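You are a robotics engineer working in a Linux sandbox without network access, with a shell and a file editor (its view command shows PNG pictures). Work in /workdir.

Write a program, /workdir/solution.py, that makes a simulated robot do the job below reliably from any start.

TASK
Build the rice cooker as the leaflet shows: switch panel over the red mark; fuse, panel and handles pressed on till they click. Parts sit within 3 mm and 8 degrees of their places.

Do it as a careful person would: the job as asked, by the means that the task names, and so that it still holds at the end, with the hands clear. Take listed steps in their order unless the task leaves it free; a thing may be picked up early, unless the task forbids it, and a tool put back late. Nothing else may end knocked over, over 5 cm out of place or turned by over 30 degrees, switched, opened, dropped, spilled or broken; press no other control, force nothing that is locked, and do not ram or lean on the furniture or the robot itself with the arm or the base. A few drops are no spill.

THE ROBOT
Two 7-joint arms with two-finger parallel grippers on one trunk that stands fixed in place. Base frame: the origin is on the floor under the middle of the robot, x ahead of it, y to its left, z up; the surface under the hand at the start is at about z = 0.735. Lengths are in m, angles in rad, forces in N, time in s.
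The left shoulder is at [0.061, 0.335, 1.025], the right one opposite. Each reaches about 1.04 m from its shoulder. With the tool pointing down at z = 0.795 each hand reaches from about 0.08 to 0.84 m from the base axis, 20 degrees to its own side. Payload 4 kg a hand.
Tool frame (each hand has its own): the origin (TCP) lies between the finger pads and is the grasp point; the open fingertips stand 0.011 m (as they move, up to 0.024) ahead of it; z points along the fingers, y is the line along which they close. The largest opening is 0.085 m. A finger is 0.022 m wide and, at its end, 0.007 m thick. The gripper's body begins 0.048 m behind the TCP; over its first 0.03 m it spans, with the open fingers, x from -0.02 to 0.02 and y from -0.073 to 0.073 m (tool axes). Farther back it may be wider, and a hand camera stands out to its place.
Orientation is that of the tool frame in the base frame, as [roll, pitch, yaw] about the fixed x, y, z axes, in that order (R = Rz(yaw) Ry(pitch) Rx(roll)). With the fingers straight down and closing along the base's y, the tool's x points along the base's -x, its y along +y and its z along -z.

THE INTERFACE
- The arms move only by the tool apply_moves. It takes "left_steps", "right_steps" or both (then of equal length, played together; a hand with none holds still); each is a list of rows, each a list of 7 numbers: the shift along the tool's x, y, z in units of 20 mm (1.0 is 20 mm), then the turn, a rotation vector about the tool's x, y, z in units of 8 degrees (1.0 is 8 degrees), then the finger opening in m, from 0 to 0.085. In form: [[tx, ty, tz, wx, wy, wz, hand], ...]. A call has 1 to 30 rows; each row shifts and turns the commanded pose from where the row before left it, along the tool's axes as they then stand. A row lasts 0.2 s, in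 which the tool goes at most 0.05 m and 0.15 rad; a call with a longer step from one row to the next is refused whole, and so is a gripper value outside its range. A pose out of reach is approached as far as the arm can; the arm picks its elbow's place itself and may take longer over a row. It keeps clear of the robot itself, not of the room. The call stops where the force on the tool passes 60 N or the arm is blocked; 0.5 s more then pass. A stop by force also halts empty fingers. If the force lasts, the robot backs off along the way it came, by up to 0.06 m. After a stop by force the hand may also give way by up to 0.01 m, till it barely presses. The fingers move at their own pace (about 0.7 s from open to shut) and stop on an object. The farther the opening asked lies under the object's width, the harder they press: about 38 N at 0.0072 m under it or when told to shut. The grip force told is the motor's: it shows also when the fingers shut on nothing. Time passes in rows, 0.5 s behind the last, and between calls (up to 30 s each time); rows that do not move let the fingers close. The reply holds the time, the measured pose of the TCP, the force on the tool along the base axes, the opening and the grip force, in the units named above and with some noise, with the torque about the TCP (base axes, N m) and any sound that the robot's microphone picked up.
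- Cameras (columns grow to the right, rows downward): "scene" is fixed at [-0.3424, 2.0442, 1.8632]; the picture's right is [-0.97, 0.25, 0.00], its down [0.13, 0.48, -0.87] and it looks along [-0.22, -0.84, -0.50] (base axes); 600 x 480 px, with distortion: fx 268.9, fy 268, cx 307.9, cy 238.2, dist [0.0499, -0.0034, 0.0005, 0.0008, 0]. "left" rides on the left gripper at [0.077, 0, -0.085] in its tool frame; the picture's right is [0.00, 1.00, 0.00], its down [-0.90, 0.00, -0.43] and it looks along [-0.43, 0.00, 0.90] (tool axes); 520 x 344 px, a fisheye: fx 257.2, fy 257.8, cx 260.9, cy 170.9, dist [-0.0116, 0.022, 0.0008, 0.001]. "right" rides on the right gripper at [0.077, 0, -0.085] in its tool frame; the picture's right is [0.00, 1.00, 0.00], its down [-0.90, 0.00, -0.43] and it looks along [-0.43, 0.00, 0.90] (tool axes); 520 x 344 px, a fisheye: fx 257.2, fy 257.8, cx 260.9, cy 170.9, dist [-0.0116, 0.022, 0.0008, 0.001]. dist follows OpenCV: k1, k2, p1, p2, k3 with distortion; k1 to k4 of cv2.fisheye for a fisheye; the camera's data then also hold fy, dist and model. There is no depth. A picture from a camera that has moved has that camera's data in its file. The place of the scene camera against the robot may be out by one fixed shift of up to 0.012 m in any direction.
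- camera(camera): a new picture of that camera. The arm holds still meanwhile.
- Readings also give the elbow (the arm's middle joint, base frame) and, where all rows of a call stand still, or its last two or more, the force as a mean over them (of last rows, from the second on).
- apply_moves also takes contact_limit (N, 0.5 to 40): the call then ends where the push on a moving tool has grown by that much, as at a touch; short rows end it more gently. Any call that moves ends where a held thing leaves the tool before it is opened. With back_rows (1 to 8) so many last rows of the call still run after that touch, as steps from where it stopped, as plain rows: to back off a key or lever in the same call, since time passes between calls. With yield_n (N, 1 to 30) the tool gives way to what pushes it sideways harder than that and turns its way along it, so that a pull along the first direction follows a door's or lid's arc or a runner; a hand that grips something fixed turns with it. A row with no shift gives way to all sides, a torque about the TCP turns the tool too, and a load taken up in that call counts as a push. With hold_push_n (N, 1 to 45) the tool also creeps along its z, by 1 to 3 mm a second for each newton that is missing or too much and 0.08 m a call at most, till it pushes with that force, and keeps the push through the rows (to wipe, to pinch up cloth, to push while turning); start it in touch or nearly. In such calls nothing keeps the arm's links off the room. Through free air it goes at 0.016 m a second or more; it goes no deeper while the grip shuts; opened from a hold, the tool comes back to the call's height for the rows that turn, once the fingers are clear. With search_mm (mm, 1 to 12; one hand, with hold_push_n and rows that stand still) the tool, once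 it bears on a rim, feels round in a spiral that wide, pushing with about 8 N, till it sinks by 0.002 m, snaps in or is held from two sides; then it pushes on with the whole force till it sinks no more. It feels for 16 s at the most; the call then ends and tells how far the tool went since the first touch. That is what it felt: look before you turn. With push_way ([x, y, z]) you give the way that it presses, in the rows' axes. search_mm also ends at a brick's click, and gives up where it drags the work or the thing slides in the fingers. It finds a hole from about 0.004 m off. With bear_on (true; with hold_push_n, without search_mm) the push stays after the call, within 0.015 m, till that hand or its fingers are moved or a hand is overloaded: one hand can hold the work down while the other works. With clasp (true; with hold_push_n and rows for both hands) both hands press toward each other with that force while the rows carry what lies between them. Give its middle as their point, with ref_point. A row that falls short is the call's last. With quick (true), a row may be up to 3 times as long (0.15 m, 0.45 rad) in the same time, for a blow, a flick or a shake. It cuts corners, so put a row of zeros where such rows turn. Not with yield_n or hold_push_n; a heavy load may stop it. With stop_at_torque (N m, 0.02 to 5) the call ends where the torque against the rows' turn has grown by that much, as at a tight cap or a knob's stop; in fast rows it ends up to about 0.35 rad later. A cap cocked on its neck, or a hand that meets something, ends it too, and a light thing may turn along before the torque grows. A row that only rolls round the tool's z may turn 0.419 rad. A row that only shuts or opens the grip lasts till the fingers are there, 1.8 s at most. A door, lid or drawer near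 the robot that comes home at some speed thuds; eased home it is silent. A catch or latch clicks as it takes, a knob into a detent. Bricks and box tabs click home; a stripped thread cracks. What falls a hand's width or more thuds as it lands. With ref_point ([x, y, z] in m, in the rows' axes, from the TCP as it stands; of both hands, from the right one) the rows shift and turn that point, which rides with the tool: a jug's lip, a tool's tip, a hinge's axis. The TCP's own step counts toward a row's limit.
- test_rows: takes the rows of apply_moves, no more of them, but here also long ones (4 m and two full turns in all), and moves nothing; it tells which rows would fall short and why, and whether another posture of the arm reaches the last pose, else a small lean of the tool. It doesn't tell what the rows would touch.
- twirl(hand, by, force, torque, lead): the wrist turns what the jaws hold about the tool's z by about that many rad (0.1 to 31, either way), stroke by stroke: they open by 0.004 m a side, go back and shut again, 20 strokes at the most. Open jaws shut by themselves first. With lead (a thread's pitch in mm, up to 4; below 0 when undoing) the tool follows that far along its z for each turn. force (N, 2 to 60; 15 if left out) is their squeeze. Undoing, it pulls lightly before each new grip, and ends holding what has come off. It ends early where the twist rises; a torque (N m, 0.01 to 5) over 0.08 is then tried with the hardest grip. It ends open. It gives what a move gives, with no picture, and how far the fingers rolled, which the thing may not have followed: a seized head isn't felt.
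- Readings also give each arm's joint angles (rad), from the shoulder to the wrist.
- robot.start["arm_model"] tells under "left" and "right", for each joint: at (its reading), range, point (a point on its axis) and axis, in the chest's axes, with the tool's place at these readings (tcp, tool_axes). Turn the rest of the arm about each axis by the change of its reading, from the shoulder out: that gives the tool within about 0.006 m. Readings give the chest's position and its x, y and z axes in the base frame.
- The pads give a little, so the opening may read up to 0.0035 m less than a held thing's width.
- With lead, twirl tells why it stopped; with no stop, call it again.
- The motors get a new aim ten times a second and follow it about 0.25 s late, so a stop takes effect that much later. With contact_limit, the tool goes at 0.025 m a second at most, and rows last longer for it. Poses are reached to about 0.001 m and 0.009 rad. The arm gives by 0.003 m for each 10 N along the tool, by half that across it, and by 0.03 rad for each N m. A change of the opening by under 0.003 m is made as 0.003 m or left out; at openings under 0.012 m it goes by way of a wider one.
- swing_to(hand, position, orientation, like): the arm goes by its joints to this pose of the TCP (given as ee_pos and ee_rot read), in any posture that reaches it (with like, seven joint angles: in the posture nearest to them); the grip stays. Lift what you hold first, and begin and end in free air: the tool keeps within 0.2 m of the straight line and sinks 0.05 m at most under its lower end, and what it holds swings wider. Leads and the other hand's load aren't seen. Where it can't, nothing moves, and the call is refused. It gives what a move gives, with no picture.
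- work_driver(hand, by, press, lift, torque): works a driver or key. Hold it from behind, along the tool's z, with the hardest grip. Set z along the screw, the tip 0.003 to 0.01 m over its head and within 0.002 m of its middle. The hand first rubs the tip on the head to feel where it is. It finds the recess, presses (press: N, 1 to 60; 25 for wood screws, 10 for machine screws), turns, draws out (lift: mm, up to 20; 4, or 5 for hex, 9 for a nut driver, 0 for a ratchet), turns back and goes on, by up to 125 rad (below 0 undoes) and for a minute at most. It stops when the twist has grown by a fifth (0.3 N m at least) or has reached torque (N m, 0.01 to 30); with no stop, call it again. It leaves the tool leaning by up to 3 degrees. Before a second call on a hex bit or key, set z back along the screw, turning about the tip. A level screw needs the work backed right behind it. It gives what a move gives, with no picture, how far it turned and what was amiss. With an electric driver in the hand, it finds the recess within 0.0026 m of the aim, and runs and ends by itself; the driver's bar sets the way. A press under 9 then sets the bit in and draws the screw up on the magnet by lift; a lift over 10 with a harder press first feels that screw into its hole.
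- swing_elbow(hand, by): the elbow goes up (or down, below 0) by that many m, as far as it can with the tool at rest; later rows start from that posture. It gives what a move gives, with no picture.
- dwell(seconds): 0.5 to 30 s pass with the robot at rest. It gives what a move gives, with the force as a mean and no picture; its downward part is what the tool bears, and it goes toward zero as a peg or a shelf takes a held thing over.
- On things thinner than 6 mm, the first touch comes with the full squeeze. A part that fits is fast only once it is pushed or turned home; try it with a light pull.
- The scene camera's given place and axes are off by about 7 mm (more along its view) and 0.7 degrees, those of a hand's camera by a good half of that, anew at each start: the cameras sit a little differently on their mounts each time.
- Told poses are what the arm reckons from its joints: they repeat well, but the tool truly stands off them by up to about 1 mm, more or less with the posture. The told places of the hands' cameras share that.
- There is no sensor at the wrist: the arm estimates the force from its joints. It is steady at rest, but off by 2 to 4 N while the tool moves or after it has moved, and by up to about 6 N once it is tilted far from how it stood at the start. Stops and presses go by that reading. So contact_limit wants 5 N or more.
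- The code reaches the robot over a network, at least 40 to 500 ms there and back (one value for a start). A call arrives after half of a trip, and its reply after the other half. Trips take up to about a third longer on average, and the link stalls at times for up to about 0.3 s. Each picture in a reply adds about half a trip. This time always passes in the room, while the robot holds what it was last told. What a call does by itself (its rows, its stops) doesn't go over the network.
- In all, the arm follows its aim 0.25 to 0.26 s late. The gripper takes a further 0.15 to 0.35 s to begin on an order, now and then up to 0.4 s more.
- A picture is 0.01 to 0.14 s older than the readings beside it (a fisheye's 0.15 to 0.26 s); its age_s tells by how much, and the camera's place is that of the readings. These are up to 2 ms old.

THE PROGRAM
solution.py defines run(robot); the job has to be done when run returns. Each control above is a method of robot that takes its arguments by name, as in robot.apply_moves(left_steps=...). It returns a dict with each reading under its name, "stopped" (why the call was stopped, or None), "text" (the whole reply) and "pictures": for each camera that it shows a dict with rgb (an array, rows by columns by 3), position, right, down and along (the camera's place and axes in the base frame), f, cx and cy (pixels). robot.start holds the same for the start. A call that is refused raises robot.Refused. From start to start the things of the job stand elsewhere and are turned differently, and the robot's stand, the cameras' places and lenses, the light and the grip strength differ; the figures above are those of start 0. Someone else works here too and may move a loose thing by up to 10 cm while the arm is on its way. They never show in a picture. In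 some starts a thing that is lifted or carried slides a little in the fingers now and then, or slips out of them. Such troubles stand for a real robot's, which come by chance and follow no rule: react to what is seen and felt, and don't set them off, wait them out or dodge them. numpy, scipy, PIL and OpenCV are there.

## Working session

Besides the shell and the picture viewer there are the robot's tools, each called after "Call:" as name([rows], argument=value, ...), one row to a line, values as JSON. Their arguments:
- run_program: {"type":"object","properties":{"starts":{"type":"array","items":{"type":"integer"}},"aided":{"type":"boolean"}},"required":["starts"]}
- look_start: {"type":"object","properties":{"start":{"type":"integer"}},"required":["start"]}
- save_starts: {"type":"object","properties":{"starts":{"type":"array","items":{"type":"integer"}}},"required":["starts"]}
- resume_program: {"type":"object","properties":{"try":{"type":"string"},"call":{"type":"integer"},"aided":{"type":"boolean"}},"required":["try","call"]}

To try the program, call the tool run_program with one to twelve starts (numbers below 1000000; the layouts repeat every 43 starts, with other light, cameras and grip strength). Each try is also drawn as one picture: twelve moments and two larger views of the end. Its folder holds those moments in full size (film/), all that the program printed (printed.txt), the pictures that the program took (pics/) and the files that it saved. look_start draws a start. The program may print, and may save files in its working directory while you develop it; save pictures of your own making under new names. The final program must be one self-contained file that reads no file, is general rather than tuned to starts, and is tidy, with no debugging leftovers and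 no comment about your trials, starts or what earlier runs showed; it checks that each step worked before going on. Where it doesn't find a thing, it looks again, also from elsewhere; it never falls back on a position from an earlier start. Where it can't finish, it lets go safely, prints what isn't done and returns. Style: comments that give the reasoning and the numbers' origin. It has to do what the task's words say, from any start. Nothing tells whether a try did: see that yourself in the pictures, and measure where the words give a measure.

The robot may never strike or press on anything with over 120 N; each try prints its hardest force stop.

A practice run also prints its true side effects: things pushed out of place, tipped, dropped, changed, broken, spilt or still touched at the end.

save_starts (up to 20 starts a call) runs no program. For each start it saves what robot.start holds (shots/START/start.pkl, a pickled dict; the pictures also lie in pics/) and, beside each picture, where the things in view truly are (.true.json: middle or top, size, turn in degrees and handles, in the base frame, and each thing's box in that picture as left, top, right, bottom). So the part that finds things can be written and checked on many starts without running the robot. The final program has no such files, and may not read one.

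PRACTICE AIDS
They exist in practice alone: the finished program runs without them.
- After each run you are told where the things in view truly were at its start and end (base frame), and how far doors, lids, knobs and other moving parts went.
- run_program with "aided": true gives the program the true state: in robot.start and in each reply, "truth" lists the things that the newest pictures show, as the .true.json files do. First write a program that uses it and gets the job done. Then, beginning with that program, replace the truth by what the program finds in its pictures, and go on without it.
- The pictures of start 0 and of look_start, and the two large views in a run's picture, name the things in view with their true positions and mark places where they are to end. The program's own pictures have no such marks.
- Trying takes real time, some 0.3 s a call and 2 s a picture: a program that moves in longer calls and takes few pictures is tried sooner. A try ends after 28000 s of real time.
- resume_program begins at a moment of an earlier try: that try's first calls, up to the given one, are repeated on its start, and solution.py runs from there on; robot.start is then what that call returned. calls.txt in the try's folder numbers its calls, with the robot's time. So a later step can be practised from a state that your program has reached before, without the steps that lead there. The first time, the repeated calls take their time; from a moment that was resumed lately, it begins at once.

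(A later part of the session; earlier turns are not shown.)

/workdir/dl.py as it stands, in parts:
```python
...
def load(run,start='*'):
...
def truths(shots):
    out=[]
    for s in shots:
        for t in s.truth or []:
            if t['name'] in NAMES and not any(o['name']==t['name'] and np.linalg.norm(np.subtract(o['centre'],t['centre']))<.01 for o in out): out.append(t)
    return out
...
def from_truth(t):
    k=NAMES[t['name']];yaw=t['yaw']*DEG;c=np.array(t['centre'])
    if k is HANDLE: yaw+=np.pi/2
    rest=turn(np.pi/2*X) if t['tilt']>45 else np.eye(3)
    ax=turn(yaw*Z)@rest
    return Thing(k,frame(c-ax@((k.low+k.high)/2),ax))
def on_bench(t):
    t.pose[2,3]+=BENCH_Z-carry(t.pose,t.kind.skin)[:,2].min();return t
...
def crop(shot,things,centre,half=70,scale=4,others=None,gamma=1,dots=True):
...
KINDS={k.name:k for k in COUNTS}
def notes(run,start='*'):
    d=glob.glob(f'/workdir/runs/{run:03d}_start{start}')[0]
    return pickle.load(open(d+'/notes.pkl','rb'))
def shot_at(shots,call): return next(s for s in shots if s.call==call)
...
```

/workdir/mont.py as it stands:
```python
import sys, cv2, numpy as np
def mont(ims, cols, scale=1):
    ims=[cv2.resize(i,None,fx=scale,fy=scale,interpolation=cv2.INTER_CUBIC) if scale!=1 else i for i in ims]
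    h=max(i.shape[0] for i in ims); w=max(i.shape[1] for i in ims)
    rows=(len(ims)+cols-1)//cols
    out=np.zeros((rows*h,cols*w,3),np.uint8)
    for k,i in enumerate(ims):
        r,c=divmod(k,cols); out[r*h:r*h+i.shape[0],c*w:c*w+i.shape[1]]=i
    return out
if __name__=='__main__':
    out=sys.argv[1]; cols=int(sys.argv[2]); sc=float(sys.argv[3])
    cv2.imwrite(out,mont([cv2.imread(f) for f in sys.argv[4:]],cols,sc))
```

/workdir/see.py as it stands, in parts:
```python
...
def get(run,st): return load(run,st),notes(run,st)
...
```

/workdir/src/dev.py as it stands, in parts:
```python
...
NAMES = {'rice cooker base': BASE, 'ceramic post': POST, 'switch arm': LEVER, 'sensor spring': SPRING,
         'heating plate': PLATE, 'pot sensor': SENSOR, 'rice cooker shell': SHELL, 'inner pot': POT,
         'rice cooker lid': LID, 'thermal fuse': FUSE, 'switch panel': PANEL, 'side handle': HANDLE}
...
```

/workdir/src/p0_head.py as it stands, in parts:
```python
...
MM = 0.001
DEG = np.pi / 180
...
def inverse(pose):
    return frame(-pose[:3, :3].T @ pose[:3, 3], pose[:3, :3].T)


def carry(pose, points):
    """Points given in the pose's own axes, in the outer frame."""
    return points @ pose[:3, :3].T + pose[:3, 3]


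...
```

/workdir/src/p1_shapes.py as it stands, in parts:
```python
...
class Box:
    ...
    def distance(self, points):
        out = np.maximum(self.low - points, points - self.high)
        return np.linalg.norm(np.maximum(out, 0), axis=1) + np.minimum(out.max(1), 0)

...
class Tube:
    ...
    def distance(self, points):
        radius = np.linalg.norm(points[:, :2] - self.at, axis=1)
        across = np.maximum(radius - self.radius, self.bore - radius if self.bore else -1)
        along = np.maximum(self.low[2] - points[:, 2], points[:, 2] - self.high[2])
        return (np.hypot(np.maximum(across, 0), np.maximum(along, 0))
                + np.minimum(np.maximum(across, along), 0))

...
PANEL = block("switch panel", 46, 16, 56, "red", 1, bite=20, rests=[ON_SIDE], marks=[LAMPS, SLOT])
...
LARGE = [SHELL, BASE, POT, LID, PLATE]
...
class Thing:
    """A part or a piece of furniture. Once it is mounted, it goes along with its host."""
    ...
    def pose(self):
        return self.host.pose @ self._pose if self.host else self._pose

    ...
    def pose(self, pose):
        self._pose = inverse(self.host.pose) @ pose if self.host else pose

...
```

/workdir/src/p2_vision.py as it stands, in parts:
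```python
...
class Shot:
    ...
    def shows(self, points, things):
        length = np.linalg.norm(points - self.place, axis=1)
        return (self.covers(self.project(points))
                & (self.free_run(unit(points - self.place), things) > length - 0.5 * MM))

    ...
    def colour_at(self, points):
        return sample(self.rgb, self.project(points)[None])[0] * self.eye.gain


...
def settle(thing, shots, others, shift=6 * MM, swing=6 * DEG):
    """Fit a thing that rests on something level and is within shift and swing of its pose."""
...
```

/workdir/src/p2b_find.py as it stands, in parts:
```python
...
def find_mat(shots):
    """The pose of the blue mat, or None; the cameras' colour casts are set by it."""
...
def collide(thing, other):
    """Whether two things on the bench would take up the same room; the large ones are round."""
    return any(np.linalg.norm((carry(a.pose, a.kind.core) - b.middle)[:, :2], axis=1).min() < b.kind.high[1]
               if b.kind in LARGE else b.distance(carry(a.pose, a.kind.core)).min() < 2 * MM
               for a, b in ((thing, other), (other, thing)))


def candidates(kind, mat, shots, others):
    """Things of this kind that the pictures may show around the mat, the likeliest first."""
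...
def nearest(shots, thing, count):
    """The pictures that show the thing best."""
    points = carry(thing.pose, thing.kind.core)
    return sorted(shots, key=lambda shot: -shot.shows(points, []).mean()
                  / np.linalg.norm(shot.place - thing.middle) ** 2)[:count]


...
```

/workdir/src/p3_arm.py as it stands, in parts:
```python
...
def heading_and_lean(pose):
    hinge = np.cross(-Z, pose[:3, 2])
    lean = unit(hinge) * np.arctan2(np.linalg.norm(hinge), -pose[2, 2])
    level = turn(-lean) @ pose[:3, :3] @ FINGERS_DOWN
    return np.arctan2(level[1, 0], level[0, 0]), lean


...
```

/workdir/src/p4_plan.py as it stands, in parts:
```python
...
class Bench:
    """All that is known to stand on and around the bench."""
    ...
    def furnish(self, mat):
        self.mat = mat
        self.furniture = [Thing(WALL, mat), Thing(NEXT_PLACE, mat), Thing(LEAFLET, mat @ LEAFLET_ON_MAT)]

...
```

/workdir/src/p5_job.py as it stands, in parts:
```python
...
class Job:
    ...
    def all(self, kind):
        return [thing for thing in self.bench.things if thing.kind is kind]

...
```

```bash
cd /workdir; cat src/dev.py; cat f.py see.py lib.py dl.py
```

```text
# ================================================================ development hooks (not in the final file)
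import pickle, traceback, time
LOG = []
NOTES = []
NAMES = {'rice cooker base': BASE, 'ceramic post': POST, 'switch arm': LEVER, 'sensor spring': SPRING,
         'heating plate': PLATE, 'pot sensor': SENSOR, 'rice cooker shell': SHELL, 'inner pot': POT,
         'rice cooker lid': LID, 'thermal fuse': FUSE, 'switch panel': PANEL, 'side handle': HANDLE}


class Spy:
    def __init__(self, robot):
        self._robot, self.start, self.Refused = robot, robot.start, robot.Refused
        self.calls = 0
        self.last = robot.start
        self.now = robot.start.get("time_s", 0)
        self.truth = robot.start.get("truth") or []
        LOG.append(("start", {}, robot.start))

    def __getattr__(self, name):
        def call(**kw):
            reply = getattr(self._robot, name)(**kw)
            self.calls += 1
            self.last = reply
            self.now = reply.get("time_s", self.now)
            if name == "camera":
                self.truth = reply.get("truth") or []
            LOG.append((name, kw, reply))
            extra = {k: v for k, v in reply.items() if k not in KNOWN and not k.startswith(("left", "right", "chest", "stopped in"))}
            why = reply.get("stopped") or ""
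            if why and "changed by as much" not in why:
                extra["open"] = reply.get("left_opening"), reply.get("right_opening")
            if "changed by as much as was asked" in why:
                why = ""
            if extra or why:
                print(f"    [{self.calls}] {name}", why, extra or "")
            return reply
        return call


KNOWN = {"stopped", "text", "time_s", "truth", "pictures", "taken"}


def against_truth(thing, axes=np.eye(3)):
    kind = thing.kind
    centre = carry(thing.pose, (kind.low + kind.high) / 2)
    same = [t for t in SPY.truth if NAMES.get(t["name"]) is kind]
    if not same:
        return ""
    t = min(same, key=lambda t: np.linalg.norm(t["centre"] - centre))
    return f"| t-e {np.round((t['centre'] - centre) @ axes / MM, 1)} tilt {t['tilt']}"


def faces_truth(thing):
    for t in SPY.truth:
        if NAMES.get(t["name"]) is thing.kind:
            axes = turn(t["yaw"] * DEG * Z) @ turn(t["tilt"] * DEG * X)
            return f"z agree {axes[:, 2] @ thing.pose[:3, 2]:.1f} y agree {axes[:, 1] @ thing.pose[:3, 1]:.1f}"


def found_note(thing, share):
    if JOB.rounds > 1 or share < 0.6:
        print(f"  found {thing.kind.name} {share:.2f}", np.round(thing.middle / MM), np.round(thing.pose[2, :3]))


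def note(tag, thing, fit, before, shot, axes=np.eye(3)):
    move = (thing.middle - carry(before, thing.kind.middle)) @ axes / MM
    twist = turn_vector(thing.pose[:3, :3] @ before[:3, :3].T) @ axes / DEG
    print(f"  [{SPY.calls}] {tag} {thing.kind.name.split()[-1]} {fit.share:.2f}/{fit.count} d{np.round(move, 1)} r{np.round(twist, 1)}",
          against_truth(thing, axes))
    NOTES.append((SPY.calls, tag, thing.kind.name, thing.pose, before, shot.eye.error,
                  [(t.kind.name, t.pose) for t in JOB.bench.things if t is not thing], shot.eye.gain, tuple(fit)))


def tell(move, final):
    thing = move.thing
    pick, put = thing.pose @ move.grip.pose, move.goal @ move.grip.pose
    (h0, l0), (h1, l1) = heading_and_lean(pick), heading_and_lean(put)
    print(f"[{SPY.calls}] t={SPY.now:.0f} {thing.kind.name} {'SEAT' if final else 'down'} {move.hand.side} w{move.grip.width / MM:.0f}",
          np.round(thing.middle / MM), f"h{h0 / DEG:.0f} l{np.linalg.norm(l0) / DEG:.0f} ->", np.round(move.goal[:3, 3] / MM),
          f"h{h1 / DEG:.0f} l{np.linalg.norm(l1) / DEG:.0f}")


SNAPS = {}
RESUME = None


def snapshot(job, step):
    things = job.bench.things
    SNAPS[SPY.calls] = dict(
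        step=[s is step for s in STEPS].index(True), mat=job.bench.mat, start={k: v for k, v in FIRST.items() if k != "truth"}, rounds=job.rounds,
        things=[(t.kind.name, t.pose, things.index(t.host) if t.host else None, STEPS.index(t.step) if t.step else None, t.faces_known) for t in things],
        hands=[(h.aim, h.asked, h.eye.error, h.eye.gain, h.pose, h.angles, h.opening) for h in job.hands])


def restore(robot, snap):
    global JOB, FIRST
    FIRST = robot.start = snap["start"]
    job = Job(robot)
    kinds = {k.name: k for k in COUNTS}
    job.bench.furnish(snap["mat"])
    job.rounds = snap["rounds"]
    job.bench.things[:] = [Thing(kinds[t[0]], t[1]) for t in snap["things"]]
    for kind in (BASE, SHELL, None):
      for thing, (_, pose, host, step, known) in zip(job.bench.things, snap["things"]):
        if kind in (None, thing.kind):
            thing.host = None if host is None else job.bench.things[host]
            thing.pose, thing.step, thing.faces_known = pose, None if step is None else STEPS[step], known
    for h, values in zip(job.hands, snap["hands"]):
        h.aim, h.asked, h.eye.error, h.eye.gain, h.pose, h.angles, h.opening = values
    return job, STEPS[snap["step"]:]


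def experiment(job, steps):
    job.build((Trouble,))
    job.withdraw((Trouble,))


_run = run
_init = Job.__init__


def _new_init(self, robot):
    global JOB
    JOB = self
    _init(self, robot)


Job.__init__ = _new_init


def run(robot):
    global SPY
    global FIRST
    SPY = Spy(robot)
    FIRST = robot.start
    np.set_printoptions(precision=4, suppress=True, linewidth=200)
    import builtins
    out = open("dev.txt", "w")
    real = builtins.print
    globals()["print"] = lambda *a, **k: (real(*a, **k, file=out), out.flush())
    try:
        if RESUME:
            SPY.calls = RESUME[1]
            experiment(*restore(SPY, pickle.load(open(f"/workdir/runs/{RESUME[0]}/snaps.pkl", "rb"))[RESUME[1]]))
        else:
            _run(SPY)
    except Exception:
        print(traceback.format_exc())
        real(traceback.format_exc()[-200:])
    real("end", SPY.calls, round(SPY.now), "left", len(JOB.steps_left()))
    with open("log.pkl", "wb") as f:
        pickle.dump(LOG, f)
    with open("notes.pkl", "wb") as f:
        pickle.dump(NOTES, f)
    with open("snaps.pkl", "wb") as f:
        pickle.dump(SNAPS, f)
import sys,re,glob
# odd lines of a run's logs
for a in sys.argv[1:]:
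  run,_,st=a.partition(':')
  for d in sorted(glob.glob(f'/workdir/runs/{int(run):03d}_start{st or "*"}')):
    print('=====',d.split('/')[-1]); head=None; tb=False
    for l in open(d+'/dev.txt'):
        l=l.rstrip(); show=False
        if l.startswith('['): head=l; continue
        if l.startswith('Traceback'): tb=True
        if tb:
            if l and not l.startswith(' ') and 'Traceback' not in l: print(l[:200])
            continue
        m=re.match(r'\s+\[\d+\] (\w+) (\w+) ([\d.]+)/(\d+) d\[([^\]]*)\] r\[([^\]]*)\]',l)
        if m:
            d3=[abs(float(x)) for x in m[5].split()]; r3=[abs(float(x)) for x in m[6].split()]
            show=float(m[3])<(.4 if m[2]=='spring' else .53) or int(m[4])<25 or max(d3)>(3.5 if m[1]=='loose' else 2.4 if m[1]!='seat' else 1.6) or max(r3)>4
        elif l.startswith('  lower'): show=not -1.5<float(l.split()[1])<3.4
        elif l.startswith('  check'): show=bool(re.search(r' 0\.[0-3]',l))
        elif l.startswith('   still'): show=bool(re.search(r'\[ *0\.[0-4]',l))
        elif l.startswith('  push'): show=int(l.split()[1])>=27
        elif l.startswith("  faces"): show="z agree 1.0" not in l or "False" in l
        elif l.startswith('    mark') or "{'heard': 'snap'}" in l: show=False
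        else: show=True
        if show:
            if head: print(head[:130]); head=None
            print(l[:230])
from dl import *
import sys,functools
@functools.cache
def get(run,st): return load(run,st),notes(run,st)
def scene(run,st,call,tag=None):
    (L,shots),N=get(run,st)
    n=[n for n in N if n[0]==call and (tag is None or n[1]==tag)][-1]
    s=shot_at(shots,call);s.eye=Eye();s.eye.error=n[5];s.eye.gain=n[7]
    return s,Thing(KINDS[n[2]],n[3]),[Thing(KINDS[a],p) for a,p in n[6]],n
def view(s,th,others,size=420,dots=True,gamma=.8):
    e=s.edges_of(th,others)
    allp=s.project(carry(th.pose,th.kind.skin));allp=np.clip(allp,0,[520,344])
    c=(allp.min(0)+allp.max(0))/2;half=max(28,(allp.max(0)-allp.min(0)).max()/2*1.15+6);scale=size/2/half
    M=np.array([[scale,0,size/2-scale*c[0]],[0,scale,size/2-scale*c[1]]])
    im=cv2.warpAffine((255*(s.rgb[...,::-1]/255)**gamma).astype(np.uint8),M,(size,size),flags=cv2.INTER_CUBIC)
    if len(e) and dots:
        px,nm=s.outline(th.pose,e);off,stg=snap(s.tones(th.kind),px,nm,e[:,6],1.5)
        for p,o,g in zip(px,off,stg):
            col=(0,255,0) if abs(o)<.8 and g>FAINT else (0,0,255) if g<=FAINT else (255,0,255)
            cv2.circle(im,tuple(np.round((M@[*p,1])*16).astype(int)),20,col,-1,cv2.LINE_AA,4)
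    return im
if __name__=='__main__':
    ims=[]
    for a in sys.argv[1:]:
        run,st,call,*tag=a.split(':')
        s,th,others,n=scene(int(run),int(st),int(call),*tag)
        im=view(s,th,others);cv2.putText(im,f"{a} {n[8][0]:.2f}",(4,14),0,.5,(0,255,255));ims.append(im)
    cv2.imwrite('v/a.png',mont(ims,4))
import os
for _p in ['p0_head','p1_shapes','p2_vision','p2b_find','p3_arm','p4_plan','p5_job']:
    _f=f'/workdir/src/{_p}.py'
    if os.path.exists(_f): exec(compile(open(_f).read(),_f,'exec'))
from lib import *
import pickle,glob,time
from mont import mont
np.set_printoptions(precision=4,suppress=True,linewidth=200)
def load(run,start='*'):
    d=glob.glob(f'/workdir/runs/{run:03d}_start{start}')[0]
    L=pickle.load(open(d+'/log.pkl','rb'))
    eyes={'left':Eye(),'right':Eye()};shots=[];last=None
    for i,(n,k,r) in enumerate(L):
        if 'left_opening' in r: last=r
        for h in('left','right'):
            if h in r.get('pictures',{}):
                s=Shot(r['pictures'][h],eyes[h],last[h+'_opening']);s.side=h;s.truth=r.get('truth');s.call=i;shots.append(s)
    return L,shots
NAMES={'rice cooker base':BASE,'ceramic post':POST,'switch arm':LEVER,'sensor spring':SPRING,'heating plate':PLATE,'pot sensor':SENSOR,'rice cooker shell':SHELL,'inner pot':POT,'rice cooker lid':LID,'thermal fuse':FUSE,'switch panel':PANEL,'side handle':HANDLE}
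def truths(shots):
    out=[]
    for s in shots:
        for t in s.truth or []:
            if t['name'] in NAMES and not any(o['name']==t['name'] and np.linalg.norm(np.subtract(o['centre'],t['centre']))<.01 for o in out): out.append(t)
    return out
def draw(shot,things,scale=2,others=None,col=(0,255,0)):
    im=cv2.resize(shot.rgb[...,::-1],None,fx=scale,fy=scale,interpolation=cv2.INTER_CUBIC)
    for t in things:
        e=shot.edges_of(t,[o for o in (others or things) if o is not t])
        if len(e):
            for p in shot.project(carry(t.pose,e[:,:3])):
                cv2.circle(im,tuple(np.round(((p+.5)*scale-.5)*16).astype(int)),10,col,-1,cv2.LINE_AA,4)
    return im

SURVEYS=[(9,2)]+[(10,s) for s in (0,3,4,5,14,15,17,18)]
def from_truth(t):
    k=NAMES[t['name']];yaw=t['yaw']*DEG;c=np.array(t['centre'])
    if k is HANDLE: yaw+=np.pi/2
    rest=turn(np.pi/2*X) if t['tilt']>45 else np.eye(3)
    ax=turn(yaw*Z)@rest
    return Thing(k,frame(c-ax@((k.low+k.high)/2),ax))
def on_bench(t):
    t.pose[2,3]+=BENCH_Z-carry(t.pose,t.kind.skin)[:,2].min();return t
def err(th,T):
    t=min((t for t in T if t.kind is th.kind),key=lambda t:np.linalg.norm(t.middle-th.middle))
    a=min(apart(t.pose@s,th.pose)[1] for s in th.kind.alike)/DEG
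    return (th.middle-t.middle)/MM,a
def old(run,eyes):
    log,_=pickle.load(open(f'/workdir/runs/{run:03d}_start0/log.pkl','rb'));out=[]
    for name,cam,pic,rd,tr in log:
        s=Shot(pic,eyes[cam],rd[cam+'_opening']);s.name=name;s.side=cam;s.truth=tr;out.append(s)
    return out
def crop(shot,things,centre,half=70,scale=4,others=None,gamma=1,dots=True):
    c=shot.project(np.array(centre)); x0,y0=int(c[0])-half,int(c[1])-half
    M=np.array([[scale,0,-scale*x0+(scale-1)/2],[0,scale,-scale*y0+(scale-1)/2]],float)
    im=cv2.warpAffine((255*(shot.rgb[...,::-1]/255)**gamma).astype(np.uint8),M,(2*half*scale,)*2,flags=cv2.INTER_CUBIC)
    for t in things if dots else []:
        e=shot.edges_of(t,[o for o in (others or things) if o is not t])
        if len(e):
            for p in shot.project(carry(t.pose,e[:,:3])):
                cv2.circle(im,tuple(np.round((M@[*p,1])*16).astype(int)),14,(0,255,0),-1,cv2.LINE_AA,4)
    return im
KINDS={k.name:k for k in COUNTS}
def notes(run,start='*'):
    d=glob.glob(f'/workdir/runs/{run:03d}_start{start}')[0]
    return pickle.load(open(d+'/notes.pkl','rb'))
def shot_at(shots,call): return next(s for s in shots if s.call==call)
def tr(s,name): return [(t['centre'],t['yaw'],t['tilt'],t['foot_top_z']) for t in s.truth if name in t['name']]
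```

View /workdir/start0/pics/000_right.png

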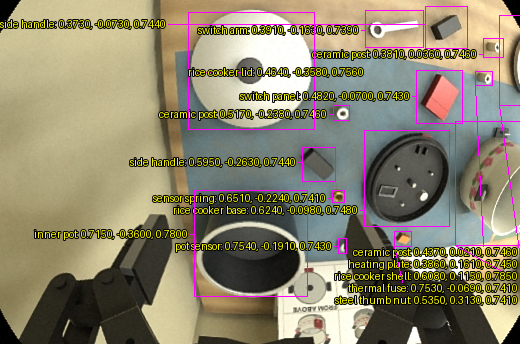

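```bash
cd /workdir; cat t13.py; cat t19.py; ls runs | tail -30; ls runs/018_start7; python f.py 18:7 | head -40
```

```text
from see import *
for a in ['18:2:386','18:2:129','18:9:396','18:11:458','18:12:362']:
    run,st,call=map(int,a.split(':'))
    (L,shots),N=get(run,st)
    call=min((n[0] for n in N if n[1]=='loose'),key=lambda c:abs(c-call))
    s,th,others,n=scene(run,st,call)
    pts=carry(th.pose,th.kind.core);sh=s.shows(pts,others)
    print(a,call,th.kind.name,sh.mean(),np.median(s.colour_at(pts[sh]),0),s.eye.gain,has_colour(th,[s],others))
from see import *
import pickle,collections,sys
D=pickle.load(open('mounts.pkl','rb'));acc=collections.defaultdict(list);dm=[];te=collections.defaultdict(list);cal={}
for run,st in sorted({k[:2] for k in D}):
    L,shots=load(run,st);N=notes(run,st);S=shots[:10]
    eyes={s.side:s.eye for s in S};bench=Bench([]);bench.furnish(find_mat(S[:2]))
    pads=[find_pads(e,S) for e in eyes.values()];things=[]
    for k in LARGE: things+=itertools.islice(candidates(k,bench.mat,S,things+bench.furniture),1)
    fit=calibrate(things,S,bench.furniture,pads)
    for (side_,e),s in zip(eyes.items(),pads):
        d=(e.error-D[run,st,side_][6])/np.r_[[MM]*3,[DEG]*3];dm.append(d);cal[run,st,side_]=e.error
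        if np.abs(d[:3]).max()>2: print(run,st,side_,np.round(d,1),fit)
        for side in(-1,1):
            ed=pad_edges(side);px,nm=s.outline(s.tool,ed)
            brk=np.r_[0,np.nonzero(np.linalg.norm(np.diff(ed[:,:3],axis=0),axis=1)>2.6*MM)[0]+1,len(ed)]
            for j,(a,b) in enumerate(zip(brk,brk[1:])):
                off,stg=snap(s.tones(PADS),px[a:b],nm[a:b],ed[a:b,6],2.5)
                ax=[X,Z,Y*side,Y*side,Z,Z][j];jac=((s.project(carry(s.tool,ed[a:b,:3]+ax*MM))-px[a:b])*nm[a:b]).sum(1)
                acc[j,side].append(np.median(off/jac))
    for n in N:
        if n[1]!='loose' or n[8][0]<.6: continue
        s=shot_at(shots,n[0]);k=KINDS[n[2]];others=[Thing(KINDS[a],p) for a,p in n[6]];keep=s.eye.error
        c=lambda p:carry(p,(k.low+k.high)/2)
        t=min([t for t in s.truth if NAMES.get(t['name']) is k],key=lambda t:np.linalg.norm(t['centre']-c(n[3])))
        th=Thing(k,n[3]);settle(th,[s],others,3*MM,2*DEG)
        if k is not SHELL:
            te['old'].append((t['centre']-c(n[3]))@s.tool[:3,:2]/MM);te['new'].append((t['centre']-c(th.pose))@s.tool[:3,:2]/MM)
print('mount diff',np.mean(dm,0).round(2),np.std(dm,0).round(2))
for k,v in sorted(acc.items()): print(k,np.round(np.median(v),2),np.round(np.std(v),2),end='; ')
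for k,v in te.items(): print('\n',k,len(v),np.mean(v,0).round(2),np.std(v,0).round(2))
pickle.dump(cal,open('cal2.pkl','wb'))
010_start14
010_start15
010_start17
010_start18
010_start3
010_start4
010_start5
011_start0
012_start0
013_start0
014_start0
015_start0
016_start0
016_start1
017_start1
017_start2
017_start3
017_start4
017_start5
017_start6
018_start1
018_start10
018_start11
018_start12
018_start13
018_start2
018_start4
018_start7
018_start8
018_start9
calls.txt
dev.txt
film
film.png
log.pkl
notes.pkl
pics
printed.txt
snaps.pkl
solution.py
===== 018_start7
[91] t=197 ceramic post SEAT right w15 [398. 103. 746.] h90 l0 -> [ 593. -142.  743.] h90 l0
  [109] load post 0.49/39 d[-0.   0.2 -0. ] r[-0.  0.  0.] | t-e [ 1.4 -0.4 -0.5] tilt 0
[124] t=252 thermal fuse down right w26 [ 760. -130.  741.] h137 l45 -> [375.  15. 735.] h150 l45
  [142] load fuse 0.46/56 d[-0.  -0.2 -0. ] r[-0.  -0.   0.1] | t-e [ 0.2 -1.   0.6] tilt 1
  [149] loose fuse 0.74/82 d[-0.8  1.5  0. ] r[0.  0.  6.6] | t-e [0.8 0.5 0. ] tilt 0
[150] t=296 thermal fuse SEAT right w12 [374.  16. 743.] h67 l0 -> [ 637. -142.  743.] h90 l0
  lower 4.8 True
  slide 0
[304] t=559 side handle SEAT right w46 [415. -93. 743.] h1 l0 -> [ 615. -201.  821.] h-89 l0
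  [318] load handle 0.48/77 d[-0.   0.9  0. ] r[-0.  -0.  -0.1] | t-e [ 2.4 -0.9  0.1] tilt 0
[331] t=616 side handle SEAT right w46 [483.  47. 743.] h-54 l0 -> [614. -12. 821.] h-90 l0
  lower 7.6 True
  slide 1
  lower 6.7 True
  slide 1
the switch panel is not in sight; looking again
the switch panel is not in sight; looking again
the switch panel is not in sight; looking again
the switch panel is not in sight; looking again
the switch panel is not in sight; looking again
the switch panel is not in sight; looking again
the switch panel is not in sight; looking again
Not mounted: switch panel, inner pot, lid
```

```bash
cd /workdir; cat > t21.py <<'E'
from see import *
# start 7: why is the panel not found
(L,shots),N=get(18,7)
S=shots[:10]
cal=pickle.load(open('cal2.pkl','rb'))
for s in S: s.eye.error=cal[18,7,s.side]
mat=find_mat(S[:2])
T=[on_bench(from_truth(t)) for t in truths(S)]
p=[t for t in T if t.kind is PANEL][0];print(p.middle,p.pose[2,:3])
others=[t for t in T if t is not p]
b=Bench([]);b.furnish(mat);others+=b.furniture
pts=carry(p.pose,p.kind.core);ims=[]
for s in S:
    sh=s.shows(pts,others)
    print(s.side,s.call,sh.mean().round(2),np.median(s.colour_at(pts[sh]),0).round() if sh.any() else None, np.linalg.norm(s.place-p.middle).round(2))
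    ims.append(crop(s,[p],p.middle,50,3,others+[p]))
cv2.imwrite('v/a.png',mont(ims,5))
print([collide(p,o) for o in others])
print([(np.round(t.middle/MM),t.pose[2,:3]) for t in itertools.islice(candidates(PANEL,mat,S,others),4)])
E
python t21.py
```

```text
[ 0.768 -0.234  0.743] [0. 1. 0.]
left 0 0.0 None 0.62
right 0 1.0 [177.  68.  64.] 0.46
right 6 1.0 [164.  67.  63.] 0.45
right 8 0.89 [153.  57.  53.] 0.35
right 10 0.0 None 0.36
right 12 1.0 [168.  65.  61.] 0.35
left 15 0.0 None 0.59
left 17 0.09 [143.  58.  54.] 0.42
left 19 0.0 None 0.39
left 21 0.0 None 0.42
[False, False, False, False, False, False, False, False, False, False, False, False, False, False, False, False, False]
[(array([ 765., -233.,  743.]), array([0., 1., 0.])), (array([ 747., -242.,  763.]), array([0., 0., 1.])), (array([ 747., -215.,  763.]), array([0., 0., 1.]))]
```

View /workdir/v/a.png

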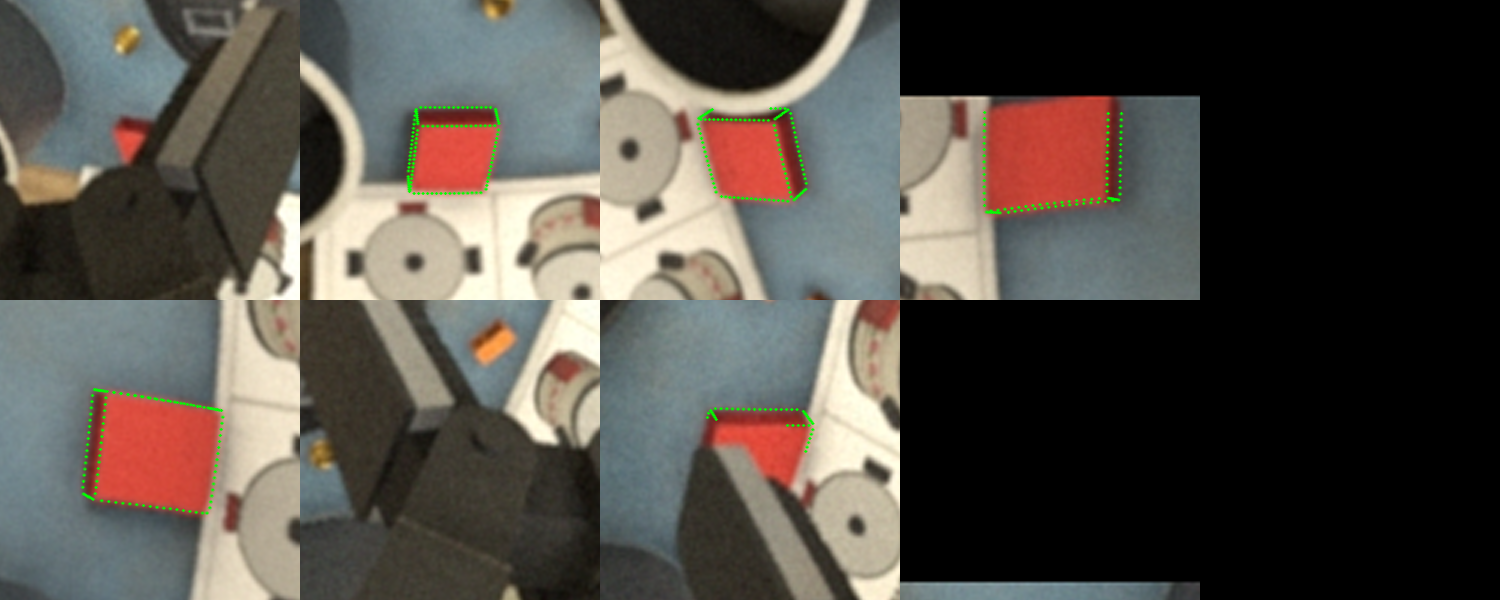

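```bash
cd /workdir; cat > t22.py <<'E'
from see import *
import sys
(L,shots),N=get(18,7)
S=shots[:10]
snaps=pickle.load(open('runs/018_start7/snaps.pkl','rb'));sn=snaps[min(snaps)]
for s in S: s.eye.error=sn['hands'][s.side=='right'][2]; 
mat=find_mat(S[:2]);print(mat[:3,3],sn['mat'][:3,3])
b=Bench([]);b.furnish(mat)
others=[Thing(KINDS[t[0]],t[1]) for t in sn['things']]
T=[on_bench(from_truth(t)) for t in truths(S)]
p=[t for t in T if t.kind is PANEL][0]
print([(o.kind.name,np.round(o.middle/MM)) for o in others if collide(p,o)],[ (f.distance(carry(p.pose,p.kind.core)).min(),p.distance(carry(f.pose,f.kind.core)).min()) for f in b.furniture])
big=[o for o in others if o.kind in LARGE]+b.furniture
for t in itertools.islice(candidates(PANEL,mat,S,big),4):
    print(np.round(t.middle/MM),t.pose[2,:3],settle(t,nearest(S,t,5),big,3*MM),np.round(t.middle/MM))
E
python t22.py; head -20 runs/018_start7/dev.txt
```

```text
[ 0.62  -0.11   0.735] [ 0.615 -0.105  0.735]
[] [(np.float64(0.23866076997684116), np.float64(0.25754498342621895)), (np.float64(0.4759671412093237), np.float64(0.48102903734172564)), (np.float64(0.0038197406565599057), np.float64(0.03711223669698882))]
[ 767. -233.  743.] [0. 1. 0.] Fit(share=np.float64(0.8647540983606558), count=488) [ 768. -233.  743.]
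[ 749. -242.  763.] [0. 0. 1.] Fit(share=np.float64(0.20787746170678337), count=457) [ 750. -243.  763.]
[ 749. -215.  763.] [0. 0. 1.] Fit(share=np.float64(0.245136186770428), count=514) [ 751. -218.  763.]
   still shell [   0.87 1474.  ]
   still base [   0.88 1737.  ]
   still inner pot [  0.88 949.  ]
   still lid [  0.98 524.  ]
   still heating plate [  0.9 899. ]
   still shell [   0.9 1654. ]
   still base [   0.89 1804.  ]
   still inner pot [   0.82 1102.  ]
   still lid [  0.97 721.  ]
   still heating plate [  0.91 904.  ]
   still thermal fuse [  0.85 409.  ]
   still switch arm [  0.89 435.  ]
   still side handle [  0.91 525.  ]
   still side handle [  0.91 494.  ]
   still pot sensor [  0.94 422.  ]
   still sensor spring [  0.85 247.  ]
   still ceramic post [  0.94 320.  ]
   still ceramic post [  0.92 324.  ]
   still ceramic post [  0.89 322.  ]
[42] t=107 ceramic post SEAT right w15 [719.  18. 746.] h60 l14 -> [ 657. -105.  743.] h60 l14
```

```bash
cd /workdir; cat > t23.py <<'E'
from see import *
cal=pickle.load(open('cal2.pkl','rb'))
for run,st in sorted({k[:2] for k in cal}):
    L,shots=load(run,st);S=shots[:10]
    m0=find_mat(S[:2])
    for s in S: s.eye.error=cal[run,st,s.side]
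    t=time.time();m1=find_mat(S);t=time.time()-t
    T=[on_bench(from_truth(t)) for t in truths(S)]
    out=[]
    for m in(m0,m1):
        # where the white of the leaflet begins, along x of the mat, at several y
        res=[]
        for y in(-150,-60,60,150):
            xs=np.arange(150,205)*MM;v=[]
            for s in S:
                P=carry(m,np.c_[xs,0*xs+y*MM,0*xs])
                if s.shows(P,T).all():
                    c=s.colour_at(P)[:,0];v.append(xs[np.argmax(np.diff(c))]/MM+.5)
            res.append(np.median(v) if v else np.nan)
        out.append((np.round(m[:2,3]/MM),round(np.arctan2(m[1,0],m[0,0])/DEG),np.round(res)))
    print(run,st,*out[0],'|',*out[1],round(t,1))
E
python t23.py
```

```text
17 3 [ 615. -105.] 0 [195. 195. 194. 196.] | [ 620. -105.] 0 [190. 190. 190. 190.] 0.3
17 5 [ 615. -115.] 0 [186. 186. 186. 186.] | [ 620. -105.] 0 [182. 181. 181. 180.] 0.3
17 6 [ 620. -105.] 0 [184. 184. 184. 184.] | [ 620. -110.] 0 [184. 184. 184. 184.] 0.3
18 1 [ 615. -105.] 0 [ nan 186. 186. 186.] | [ 620. -105.] 0 [ nan 181. 182. 182.] 0.3
18 2 [ 620. -100.] 0 [ nan 192.  nan 190.] | [ 620. -105.] 0 [ nan 190.  nan 190.] 0.3
18 4 [ 665. -150.] 0 [ nan 188. 188. 188.] | [ 670. -155.] 0 [184. 182. 184. 182.] 0.3
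18 7 [ 615. -105.] 0 [ nan 186. 186. 186.] | [ 620. -110.] 0 [184. 182. 180. 182.] 0.3
18 8 [ 665. -105.] 0 [186. 188. 188. 186.] | [ 670. -105.] 0 [182. 183. 182. 181.] 0.3
18 9 [ 615. -110.] 0 [187. 186. 188. 184.] | [ 620. -105.] 0 [182.  nan 182. 180.] 0.3
18 10 [ 620. -105.] 0 [180. 180. 182. 181.] | [ 620. -105.] 0 [180. 180. 182. 181.] 0.3
18 11 [ 620. -105.] 0 [182. 198. 184. 184.] | [ 620. -105.] 0 [182. 198. 184. 184.] 0.3
18 12 [ 665. -155.] 0 [190. 191. 192. 192.] | [ 670. -160.] 0 [184. 186. 187. 188.] 0.3
18 13 [ 670. -105.] 0 [191. 190.  nan 188.] | [ 670. -105.] 0 [191. 190.  nan 188.] 0.3
```

```bash
cd /workdir; for s in 1 4 8 10 13; do echo == $s; awk '/inner pot SEAT/{p=1} p' runs/018_start$s/dev.txt | grep -v -e check -e still | head -22 | cut -c1-150; done
```

```text
== 1
[492] t=898 inner pot SEAT right w8 [ 706. -377.  780.] h30 l20 -> [ 596. -160.  782.] h31 l20
  [499] loose pot 0.86/243 d[0.4 1.2 0. ] r[0. 0. 0.] | t-e [ 0.4 -2.3  0.3] tilt 0
  [504] load pot 0.81/187 d[0.2 0.6 0.4] r[-0.8  0.2 -0. ] | t-e [ 0.  -1.7  1.2] tilt 1
  [510] load pot 0.86/188 d[0.2 0.4 0.4] r[-0.3  0.1 -0. ] | t-e [-0.3 -1.3  1.1] tilt 1
  [510] host shell 0.86/239 d[ 0.3 -0.2  0. ] r[0.  0.  0.4] | t-e [-0.3 -1.   0. ] tilt 0
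  lower 0.3 False
  [519] host shell 0.71/224 d[ 0.2 -0.   0. ] r[ 0.  0. -0.] | t-e [-0.5 -1.   0. ] tilt 0
  [519] seat pot 0.93/223 d[-0.5  2.4  0. ] r[0. 0. 0.] | t-e [ 0.2 -1.9 -0.7] tilt 0
[521] t=962 lid SEAT right w30 [ 524. -354.  756.] h30 l0 -> [ 596. -160.  856.] h31 l0
  [527] host shell 0.68/447 d[-0.3  1.8  0. ] r[0.  0.  0.9] | t-e [-0.4 -2.9  0. ] tilt 0
  [533] loose lid 0.93/129 d[0.6 0.3 0. ] r[0. 0. 0.] | t-e [-0.5 -1.4  0. ] tilt 0
  [538] load lid 0.83/109 d[ 0.   0.4 -0.2] r[-0.1  0.4  0. ] | t-e [ 1.4 -0.8 -0.4] tilt 0
  [542] load lid 0.79/109 d[-0.1  0.   0.1] r[-0.1  0.2  0. ] | t-e [ 0.7 -0.9  0.4] tilt 0
  [542] host shell 0.88/137 d[-0.2 -1.7  0. ] r[ 0.   0.  -0.8] | t-e [-0.1 -1.2  0. ] tilt 0
  lower 0.9 True
  [549] host shell 0.92/222 d[ 0.2 -0.3  0. ] r[ 0.   0.  -0.2] | t-e [-0.2 -0.9  0. ] tilt 0
  [549] seat lid 0.90/145 d[-0.4  1.4  0. ] r[0. 0. 0.] | t-e [ 0.4 -0.7  0. ] tilt 0
The rice cooker is built.
== 4
[482] t=894 inner pot SEAT right w8 [ 738. -428.  780.] h45 l20 -> [ 660. -140.  782.] h54 l20
  [489] loose pot 0.93/228 d[-0.5  0.7  0. ] r[0. 0. 0.] | t-e [ 0.9 -0.8  0.3] tilt 0
  [494] load pot 0.85/181 d[0.2 1.7 0.3] r[-1.4  0.1 -0. ] | t-e [-0.5 -1.   2.2] tilt 2
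  [499] load pot 0.79/181 d[-0.1  0.4  0.1] r[-0.2  0.1 -0. ] | t-e [-0.5 -1.1  2.4] tilt 0
  [499] host shell 0.90/302 d[-0.2 -0.5  0. ] r[0.  0.  0.2] | t-e [ 0.6 -0.4  0. ] tilt 0
  lower -0.7 False
  [507] host shell 0.87/358 d[ 0.2 -0.5  0. ] r[ 0.  0. -0.] | t-e [0.4 0.  0. ] tilt 0
  [507] seat pot 0.82/227 d[0.7 0.4 0. ] r[0. 0. 0.] | t-e [ 0.3 -0.3 -0.7] tilt 0
[508] t=949 lid SEAT right w30 [ 463. -387.  756.] h60 l0 -> [ 660. -141.  856.] h54 l0
  [513] host shell 0.81/440 d[0.6 0.1 0. ] r[ 0.   0.  -0.2] | t-e [-0.2 -0.1  0. ] tilt 0
  [519] loose lid 0.81/128 d[-0.1 -0.   0. ] r[0. 0. 0.] | t-e [-0.  -0.6  0. ] tilt 0
  [524] load lid 0.87/98 d[ 0.1 -0.1 -0.3] r[-0.1  1.6 -0. ] | t-e [ 0.3 -0.3  0.1] tilt 0
  [528] load lid 0.76/100 d[ 0.2  0.1 -0.1] r[ 0.1 -0.5 -0. ] | t-e [ 0.5 -0.4 -0.1] tilt 2
  [528] host shell 0.82/160 d[-0.4  0.7  0. ] r[0.  0.  0.4] | t-e [ 0.2 -0.6  0. ] tilt 0
  lower 1.1 False
  [536] host shell 0.88/217 d[ 0.1 -0.7  0. ] r[ 0.   0.  -0.2] | t-e [0.2 0.  0. ] tilt 0
  [536] seat lid 0.88/145 d[0.1 1.2 0. ] r[0. 0. 0.] | t-e [-0.4 -0.1  0. ] tilt 0
The rice cooker is built.
== 8
[464] t=775 inner pot SEAT right w8 [406.  55. 780.] h90 l20 -> [666. -92. 782.] h97 l20
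  [472] loose pot 0.84/240 d[-0.3 -0.8  0. ] r[0. 0. 0.] | t-e [1.6 0.1 0.3] tilt 0
  [477] load pot 0.88/193 d[-0.4  0.7  0.3] r[-0.3  0.1 -0. ] | t-e [ 0.9 -1.   1.3] tilt 1
  [483] load pot 0.80/193 d[0.1 0.4 0.2] r[-0.3  0.2 -0. ] | t-e [ 0.2 -1.4  1.3] tilt 1
  [483] host shell 0.86/381 d[-0.   0.1  0. ] r[0.  0.  0.1] | t-e [0.2 0.1 0. ] tilt 0
  lower -0.6 False
  [491] host shell 0.74/406 d[-0.3  0.2  0. ] r[ 0.   0.  -0.1] | t-e [ 0.5 -0.1  0. ] tilt 0
  [491] seat pot 0.88/222 d[-2.4  0.   0. ] r[0. 0. 0.] | t-e [ 1.5 -0.3 -0.7] tilt 0
[492] t=840 lid SEAT right w30 [ 466. -277.  756.] h90 l0 -> [666. -92. 856.] h97 l0
  [497] host shell 0.73/441 d[-1.2  0.4  0. ] r[0.  0.  0.6] | t-e [ 1.6 -0.4  0. ] tilt 0
  [504] loose lid 0.86/129 d[-1.8 -0.6  0. ] r[0. 0. 0.] | t-e [0.2 0.  0. ] tilt 0
  [509] load lid 0.90/109 d[-0.4  1.3  0.4] r[-0.   1.9 -0. ] | t-e [ 1.6 -0.5 -0.5] tilt 0
  [513] load lid 0.85/109 d[-0.1  0.   0.1] r[ 0.  -0.1 -0. ] | t-e [ 1.7 -0.5 -0.4] tilt 2
  [513] host shell 0.81/170 d[ 1.  -0.2  0. ] r[ 0.   0.  -0.5] | t-e [ 0.6 -0.4  0. ] tilt 0
  lower 0.3 False
  [521] host shell 0.75/182 d[ 0.3 -0.2  0. ] r[ 0.   0.  -0.3] | t-e [ 0.3 -0.2  0. ] tilt 0
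  [521] seat lid 0.89/145 d[-0.7  1.4  0. ] r[0. 0. 0.] | t-e [ 0.5 -0.6  0. ] tilt 0
The rice cooker is built.
== 10
[472] t=767 inner pot SEAT right w8 [ 679. -389.  780.] h30 l20 -> [ 613. -102.  782.] h26 l20
  [480] loose pot 0.90/233 d[0.7 1.  0. ] r[0. 0. 0.] | t-e [ 2.1 -1.3  0.3] tilt 0
  [485] load pot 0.81/184 d[0.3 2.  0.2] r[-1.8 -0.1  0. ] | t-e [-1.4 -1.4  2. ] tilt 2
    [486] apply_moves stopped in row 4 (right hand): the held thing left the tool; the commanded pose is now the measured one {'open': (0.0848, 0.0)}
the right hand was stopped in row 4 (right hand): the held thing left the tool; the commanded pose is now the measured one; looking again
  found inner pot 0.67 [ 654. -330.  780.] [0. 0. 1.]
[505] t=819 inner pot SEAT right w8 [ 654. -330.  780.] h45 l20 -> [ 613. -102.  782.] h41 l20
  [511] loose pot 0.92/240 d[-0.8 -1.7  0. ] r[0. 0. 0.] | t-e [ 2.4 -1.   0.3] tilt 0
  [516] load pot 0.86/184 d[0.6 1.5 0. ] r[-1.5 -0.1  0. ] | t-e [-1.  -1.4  2.2] tilt 2
  [522] load pot 0.86/183 d[0.1 0.4 0.2] r[-0.3  0.1 -0. ] | t-e [-1.3 -1.4  2.5] tilt 0
  [522] host shell 0.89/376 d[-1.2 -0.4  0. ] r[0.  0.  0.2] | t-e [1.5 0.2 0. ] tilt 0
  lower -0.5 False
  [530] host shell 0.87/391 d[-0.   0.3  0. ] r[ 0.  0. -0.] | t-e [ 1.5 -0.1  0. ] tilt 0
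  [530] seat pot 0.88/225 d[0.3 0.3 0. ] r[0. 0. 0.] | t-e [ 1.8 -0.8 -0.7] tilt 0
[531] t=880 lid SEAT right w30 [ 371. -343.  756.] h-0 l7 -> [ 612. -102.  856.] h-4 l7
  [536] host shell 0.84/480 d[ 0.9 -0.2  0. ] r[0.  0.  0.2] | t-e [0.6 0.1 0. ] tilt 0
  [543] loose lid 0.95/118 d[ 1.8 -1.2  0. ] r[0. 0. 0.] | t-e [ 0.5 -0.5  0. ] tilt 0
  [548] load lid 0.92/106 d[-0.2 -0.5 -1. ] r[-0.1  0.1 -0. ] | t-e [-0.3 -0.1  1.1] tilt 0
  [553] load lid 0.93/106 d[0.3 0.1 2. ] r[0.1 1.5 0. ] | t-e [-0.9  0.5  0.8] tilt 1
  lower 1.6 False
  [561] host shell 0.89/223 d[-0.4 -0.1  0. ] r[ 0.   0.  -0.2] | t-e [1.  0.2 0. ] tilt 0
  [561] seat lid 0.81/144 d[ 0.5 -0.1  0. ] r[0. 0. 0.] | t-e [ 1.  -0.2  0. ] tilt 0
== 13
[550] t=1030 inner pot SEAT right w8 [ 761. -356.  780.] h-150 l20 -> [ 651. -105.  782.] h-148 l20
  [557] loose pot 0.91/241 d[ 0.4 -1.5  0. ] r[0. 0. 0.] | t-e [-0.4 -0.2  0.3] tilt 0
  [562] load pot 0.73/192 d[0.1 1.3 0.4] r[-0.2  0.   0. ] | t-e [-0.2 -0.1  0.4] tilt 0
  [567] load pot 0.78/192 d[ 0.   0.2 -0.1] r[-0.2  0.   0. ] | t-e [ 0.4  0.1 -0.3] tilt 0
  [567] host shell 0.88/235 d[1.3 0.1 0. ] r[0. 0. 0.] | t-e [0.4 1.3 0. ] tilt 0
  lower 0.4 False
  [576] host shell 0.72/245 d[-0.7  0.5  0. ] r[0.  0.  0.2] | t-e [0.1 1.8 0. ] tilt 0
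  [576] seat pot 0.96/218 d[-1.4  3.6  0. ] r[0. 0. 0.] | t-e [-0.  -0.1 -0.7] tilt 0
the inner pot does not sit in its place; looking again
[594] t=1113 inner pot SEAT right w8 [ 649. -101.  819.] h32 l20 -> [ 651. -105.  782.] h32 l20
  [601] loose pot 0.88/203 d[0.2 2.3 0. ] r[0. 0. 0.] | t-e [ 0.6 -2.1 -0.7] tilt 0
  [606] slid pot 0.30/159 d[ 0.9 -0.7 -0.1] r[ 2.5  2.2 -0.2] | t-e [-0.  -9.9 -8. ] tilt 10
  [606] load pot 0.26/161 d[0.9 0.  7.5] r[ 1.1  3.9 -0.1] | t-e [ -0.1 -10.5 -15.6] tilt 10
the inner pot is not in the fingers as it was taken; looking again
[634] t=1208 inner pot SEAT right w8 [ 653. -106.  819.] h-163 l20 -> [ 651. -105.  782.] h-178 l20
  [640] loose pot 0.89/203 d[ 1.1 -0.8  0. ] r[0. 0. 0.] | t-e [-0.3  1.1 -0.7] tilt 0
  [645] load pot 0.50/159 d[-0.1  0.3 -0.4] r[ 2.8  1.3 -0.1] | t-e [-1.1 -4.7 -4. ] tilt 6
  [649] load pot 0.45/196 d[ 0.7 -1.3 -1.4] r[ 1.8  0.6 -0.1] | t-e [-1.8 -3.6 -1.5] tilt 3
  [649] host shell 0.25/232 d[-2.1  0.5  0. ] r[0.  0.  0.2] | t-e [ 1.2  2.4 89. ] tilt 6
the shell is not where it was; looking again
the inner pot is not in sight; looking again
the inner pot is not in sight; looking again
```

```bash
cd /workdir; cat t9.py; cat > t24.py <<'E'
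from see import *
import sys
# true in-hand changes between consecutive pictures with a load
for d in sorted(glob.glob('runs/01[5-9]_start*')+glob.glob('runs/0[2-9]*_start*')):
    run,st=int(d[5:8]),int(d.split('start')[1])
    if run<int(sys.argv[1]): continue
    try: L,shots=load(run,st);N=notes(run,st)
    except Exception: continue
    prev=None
    for n in N:
        if n[1] not in('load','loose'): continue
        try: s=shot_at(shots,n[0])
        except StopIteration: continue
        if not s.truth: continue
        k=KINDS[n[2]];c=carry(n[3],(k.low+k.high)/2)
        same=[t for t in s.truth if NAMES.get(t['name']) is k]
        if not same: continue
        t=min(same,key=lambda t:np.linalg.norm(t['centre']-c))
        if n[1]=='loose': prev=None;continue
        loc=carry(inverse(s.tool),np.array(t['centre']))/MM
        yaw=t['yaw']-heading_and_lean(s.tool)[0]/DEG
        if prev is not None and prev[0] is k:
            dl=loc-prev[1];dy=(yaw-prev[2]+180)%360-180
            if np.linalg.norm(dl)>2.2: print(run,st,n[0],k.name,'tool',dl.round(1),'world',(s.tool[:3,:3]@dl).round(1),'yaw',round(dy),'tilt',prev[3],t['tilt'],'share',np.round(n[8],2))
        prev=(k,loc,yaw,t['tilt'])
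E
python t24.py 16
```

```text
from dl import *
import sys
# true displacement in the tool frame between the looks of one carry
for a in sys.argv[1:]:
  run,_,st=a.partition(':')
  for d in sorted(glob.glob(f'/workdir/runs/{int(run):03d}_start{st or "*"}')):
    st=int(d.split('start')[1]);L,shots=load(int(run),st);N=notes(int(run),st);ref=None;n_c=0
    for i,n in enumerate(N):
        if n[1] not in('loose','load'): continue
        k=KINDS[n[2]];s=shot_at(shots,n[0]);c=carry(n[3],(k.low+k.high)/2)
        same=[t for t in s.truth if NAMES.get(t['name']) is k]
        if not same: continue
        t=min(same,key=lambda t:np.linalg.norm(t['centre']-c))
        if n[1]=='loose':
            g=next((j for j in range(n[0],len(L)) if L[j][0]=='apply_moves' and L[j][2][s.side+'_grip_force']>10),None)
            if g is None: continue
            r=L[g][2];tool=frame(r[s.side+'_ee_pos'],Rotation.from_euler('xyz',r[s.side+'_ee_rot']).as_matrix())
            ref=(carry(inverse(tool),np.array(t['centre'])+GIVE*Z),t['yaw']-heading_and_lean(tool)[0]/DEG,t['tilt']);n_c+=1;continue
        now=carry(inverse(s.tool),np.array(t['centre']));dd=(now-ref[0])/MM
        if np.linalg.norm(dd)>2.2: print(st,n[0],k.name,'shift',np.round(dd,1),'gravity',np.round(-s.tool[2,:3],2),'dyaw',round((t['yaw']-heading_and_lean(s.tool)[0]/DEG-ref[1]+180)%360-180),'tilt',ref[2],t['tilt'])
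    print('start',st,n_c,'looks')
17 5 210 switch arm tool [ 3.1 -1.3  0.3] world [ 3.1  1.3 -0.3] yaw 0 tilt 0 0 share [ 0.74 61.  ]
17 6 468 switch panel tool [ 0.  -0.7  4.5] world [ 0.5  0.7 -4.4] yaw 0 tilt 0 1 share [ 0.58 64.  ]
18 1 217 heating plate tool [-0.7 -0.3  3.3] world [ 0.8  0.1 -3.3] yaw -6 tilt 0 1 share [  0.78 121.  ]
18 1 377 side handle tool [-1.6  1.7  0.7] world [-1.4 -1.7 -1. ] yaw -1 tilt 0 3 share [ 0.22 77.  ]
18 10 170 thermal fuse tool [-2.   1.6 -0.7] world [ 1.5 -2.1  0.7] yaw 0 tilt 0 0 share [ 0.95 58.  ]
18 10 198 switch arm tool [ 0.9 -2.6  0.6] world [-1.1 -2.6 -0.6] yaw 0 tilt 0 0 share [ 0.65 31.  ]
18 12 297 shell tool [ 0.2 -2.   0.8] world [-0.4  2.  -0.8] yaw 0 tilt 1 0 share [  0.9 308. ]
18 13 160 switch panel tool [ 1.2 -0.7  2.5] world [ 0.2 -0.6 -2.8] yaw 0 tilt 90 90 share [ 0.29 85.  ]
18 13 537 switch panel tool [-0.7  0.5  2.6] world [-0.4 -0.5 -2.6] yaw 0 tilt 0 1 share [ 0.16 45.  ]
18 4 473 switch panel tool [ 0.6  2.6 -0.3] world [ 0.2 -2.7  0.3] yaw 0 tilt 0 0 share [ 0.68 44.  ]
18 9 119 thermal fuse tool [ 1.4  0.8 -1.8] world [ 0.2 -0.9  2.3] yaw 0 tilt 90 1 share [ 0.43 68.  ]
```

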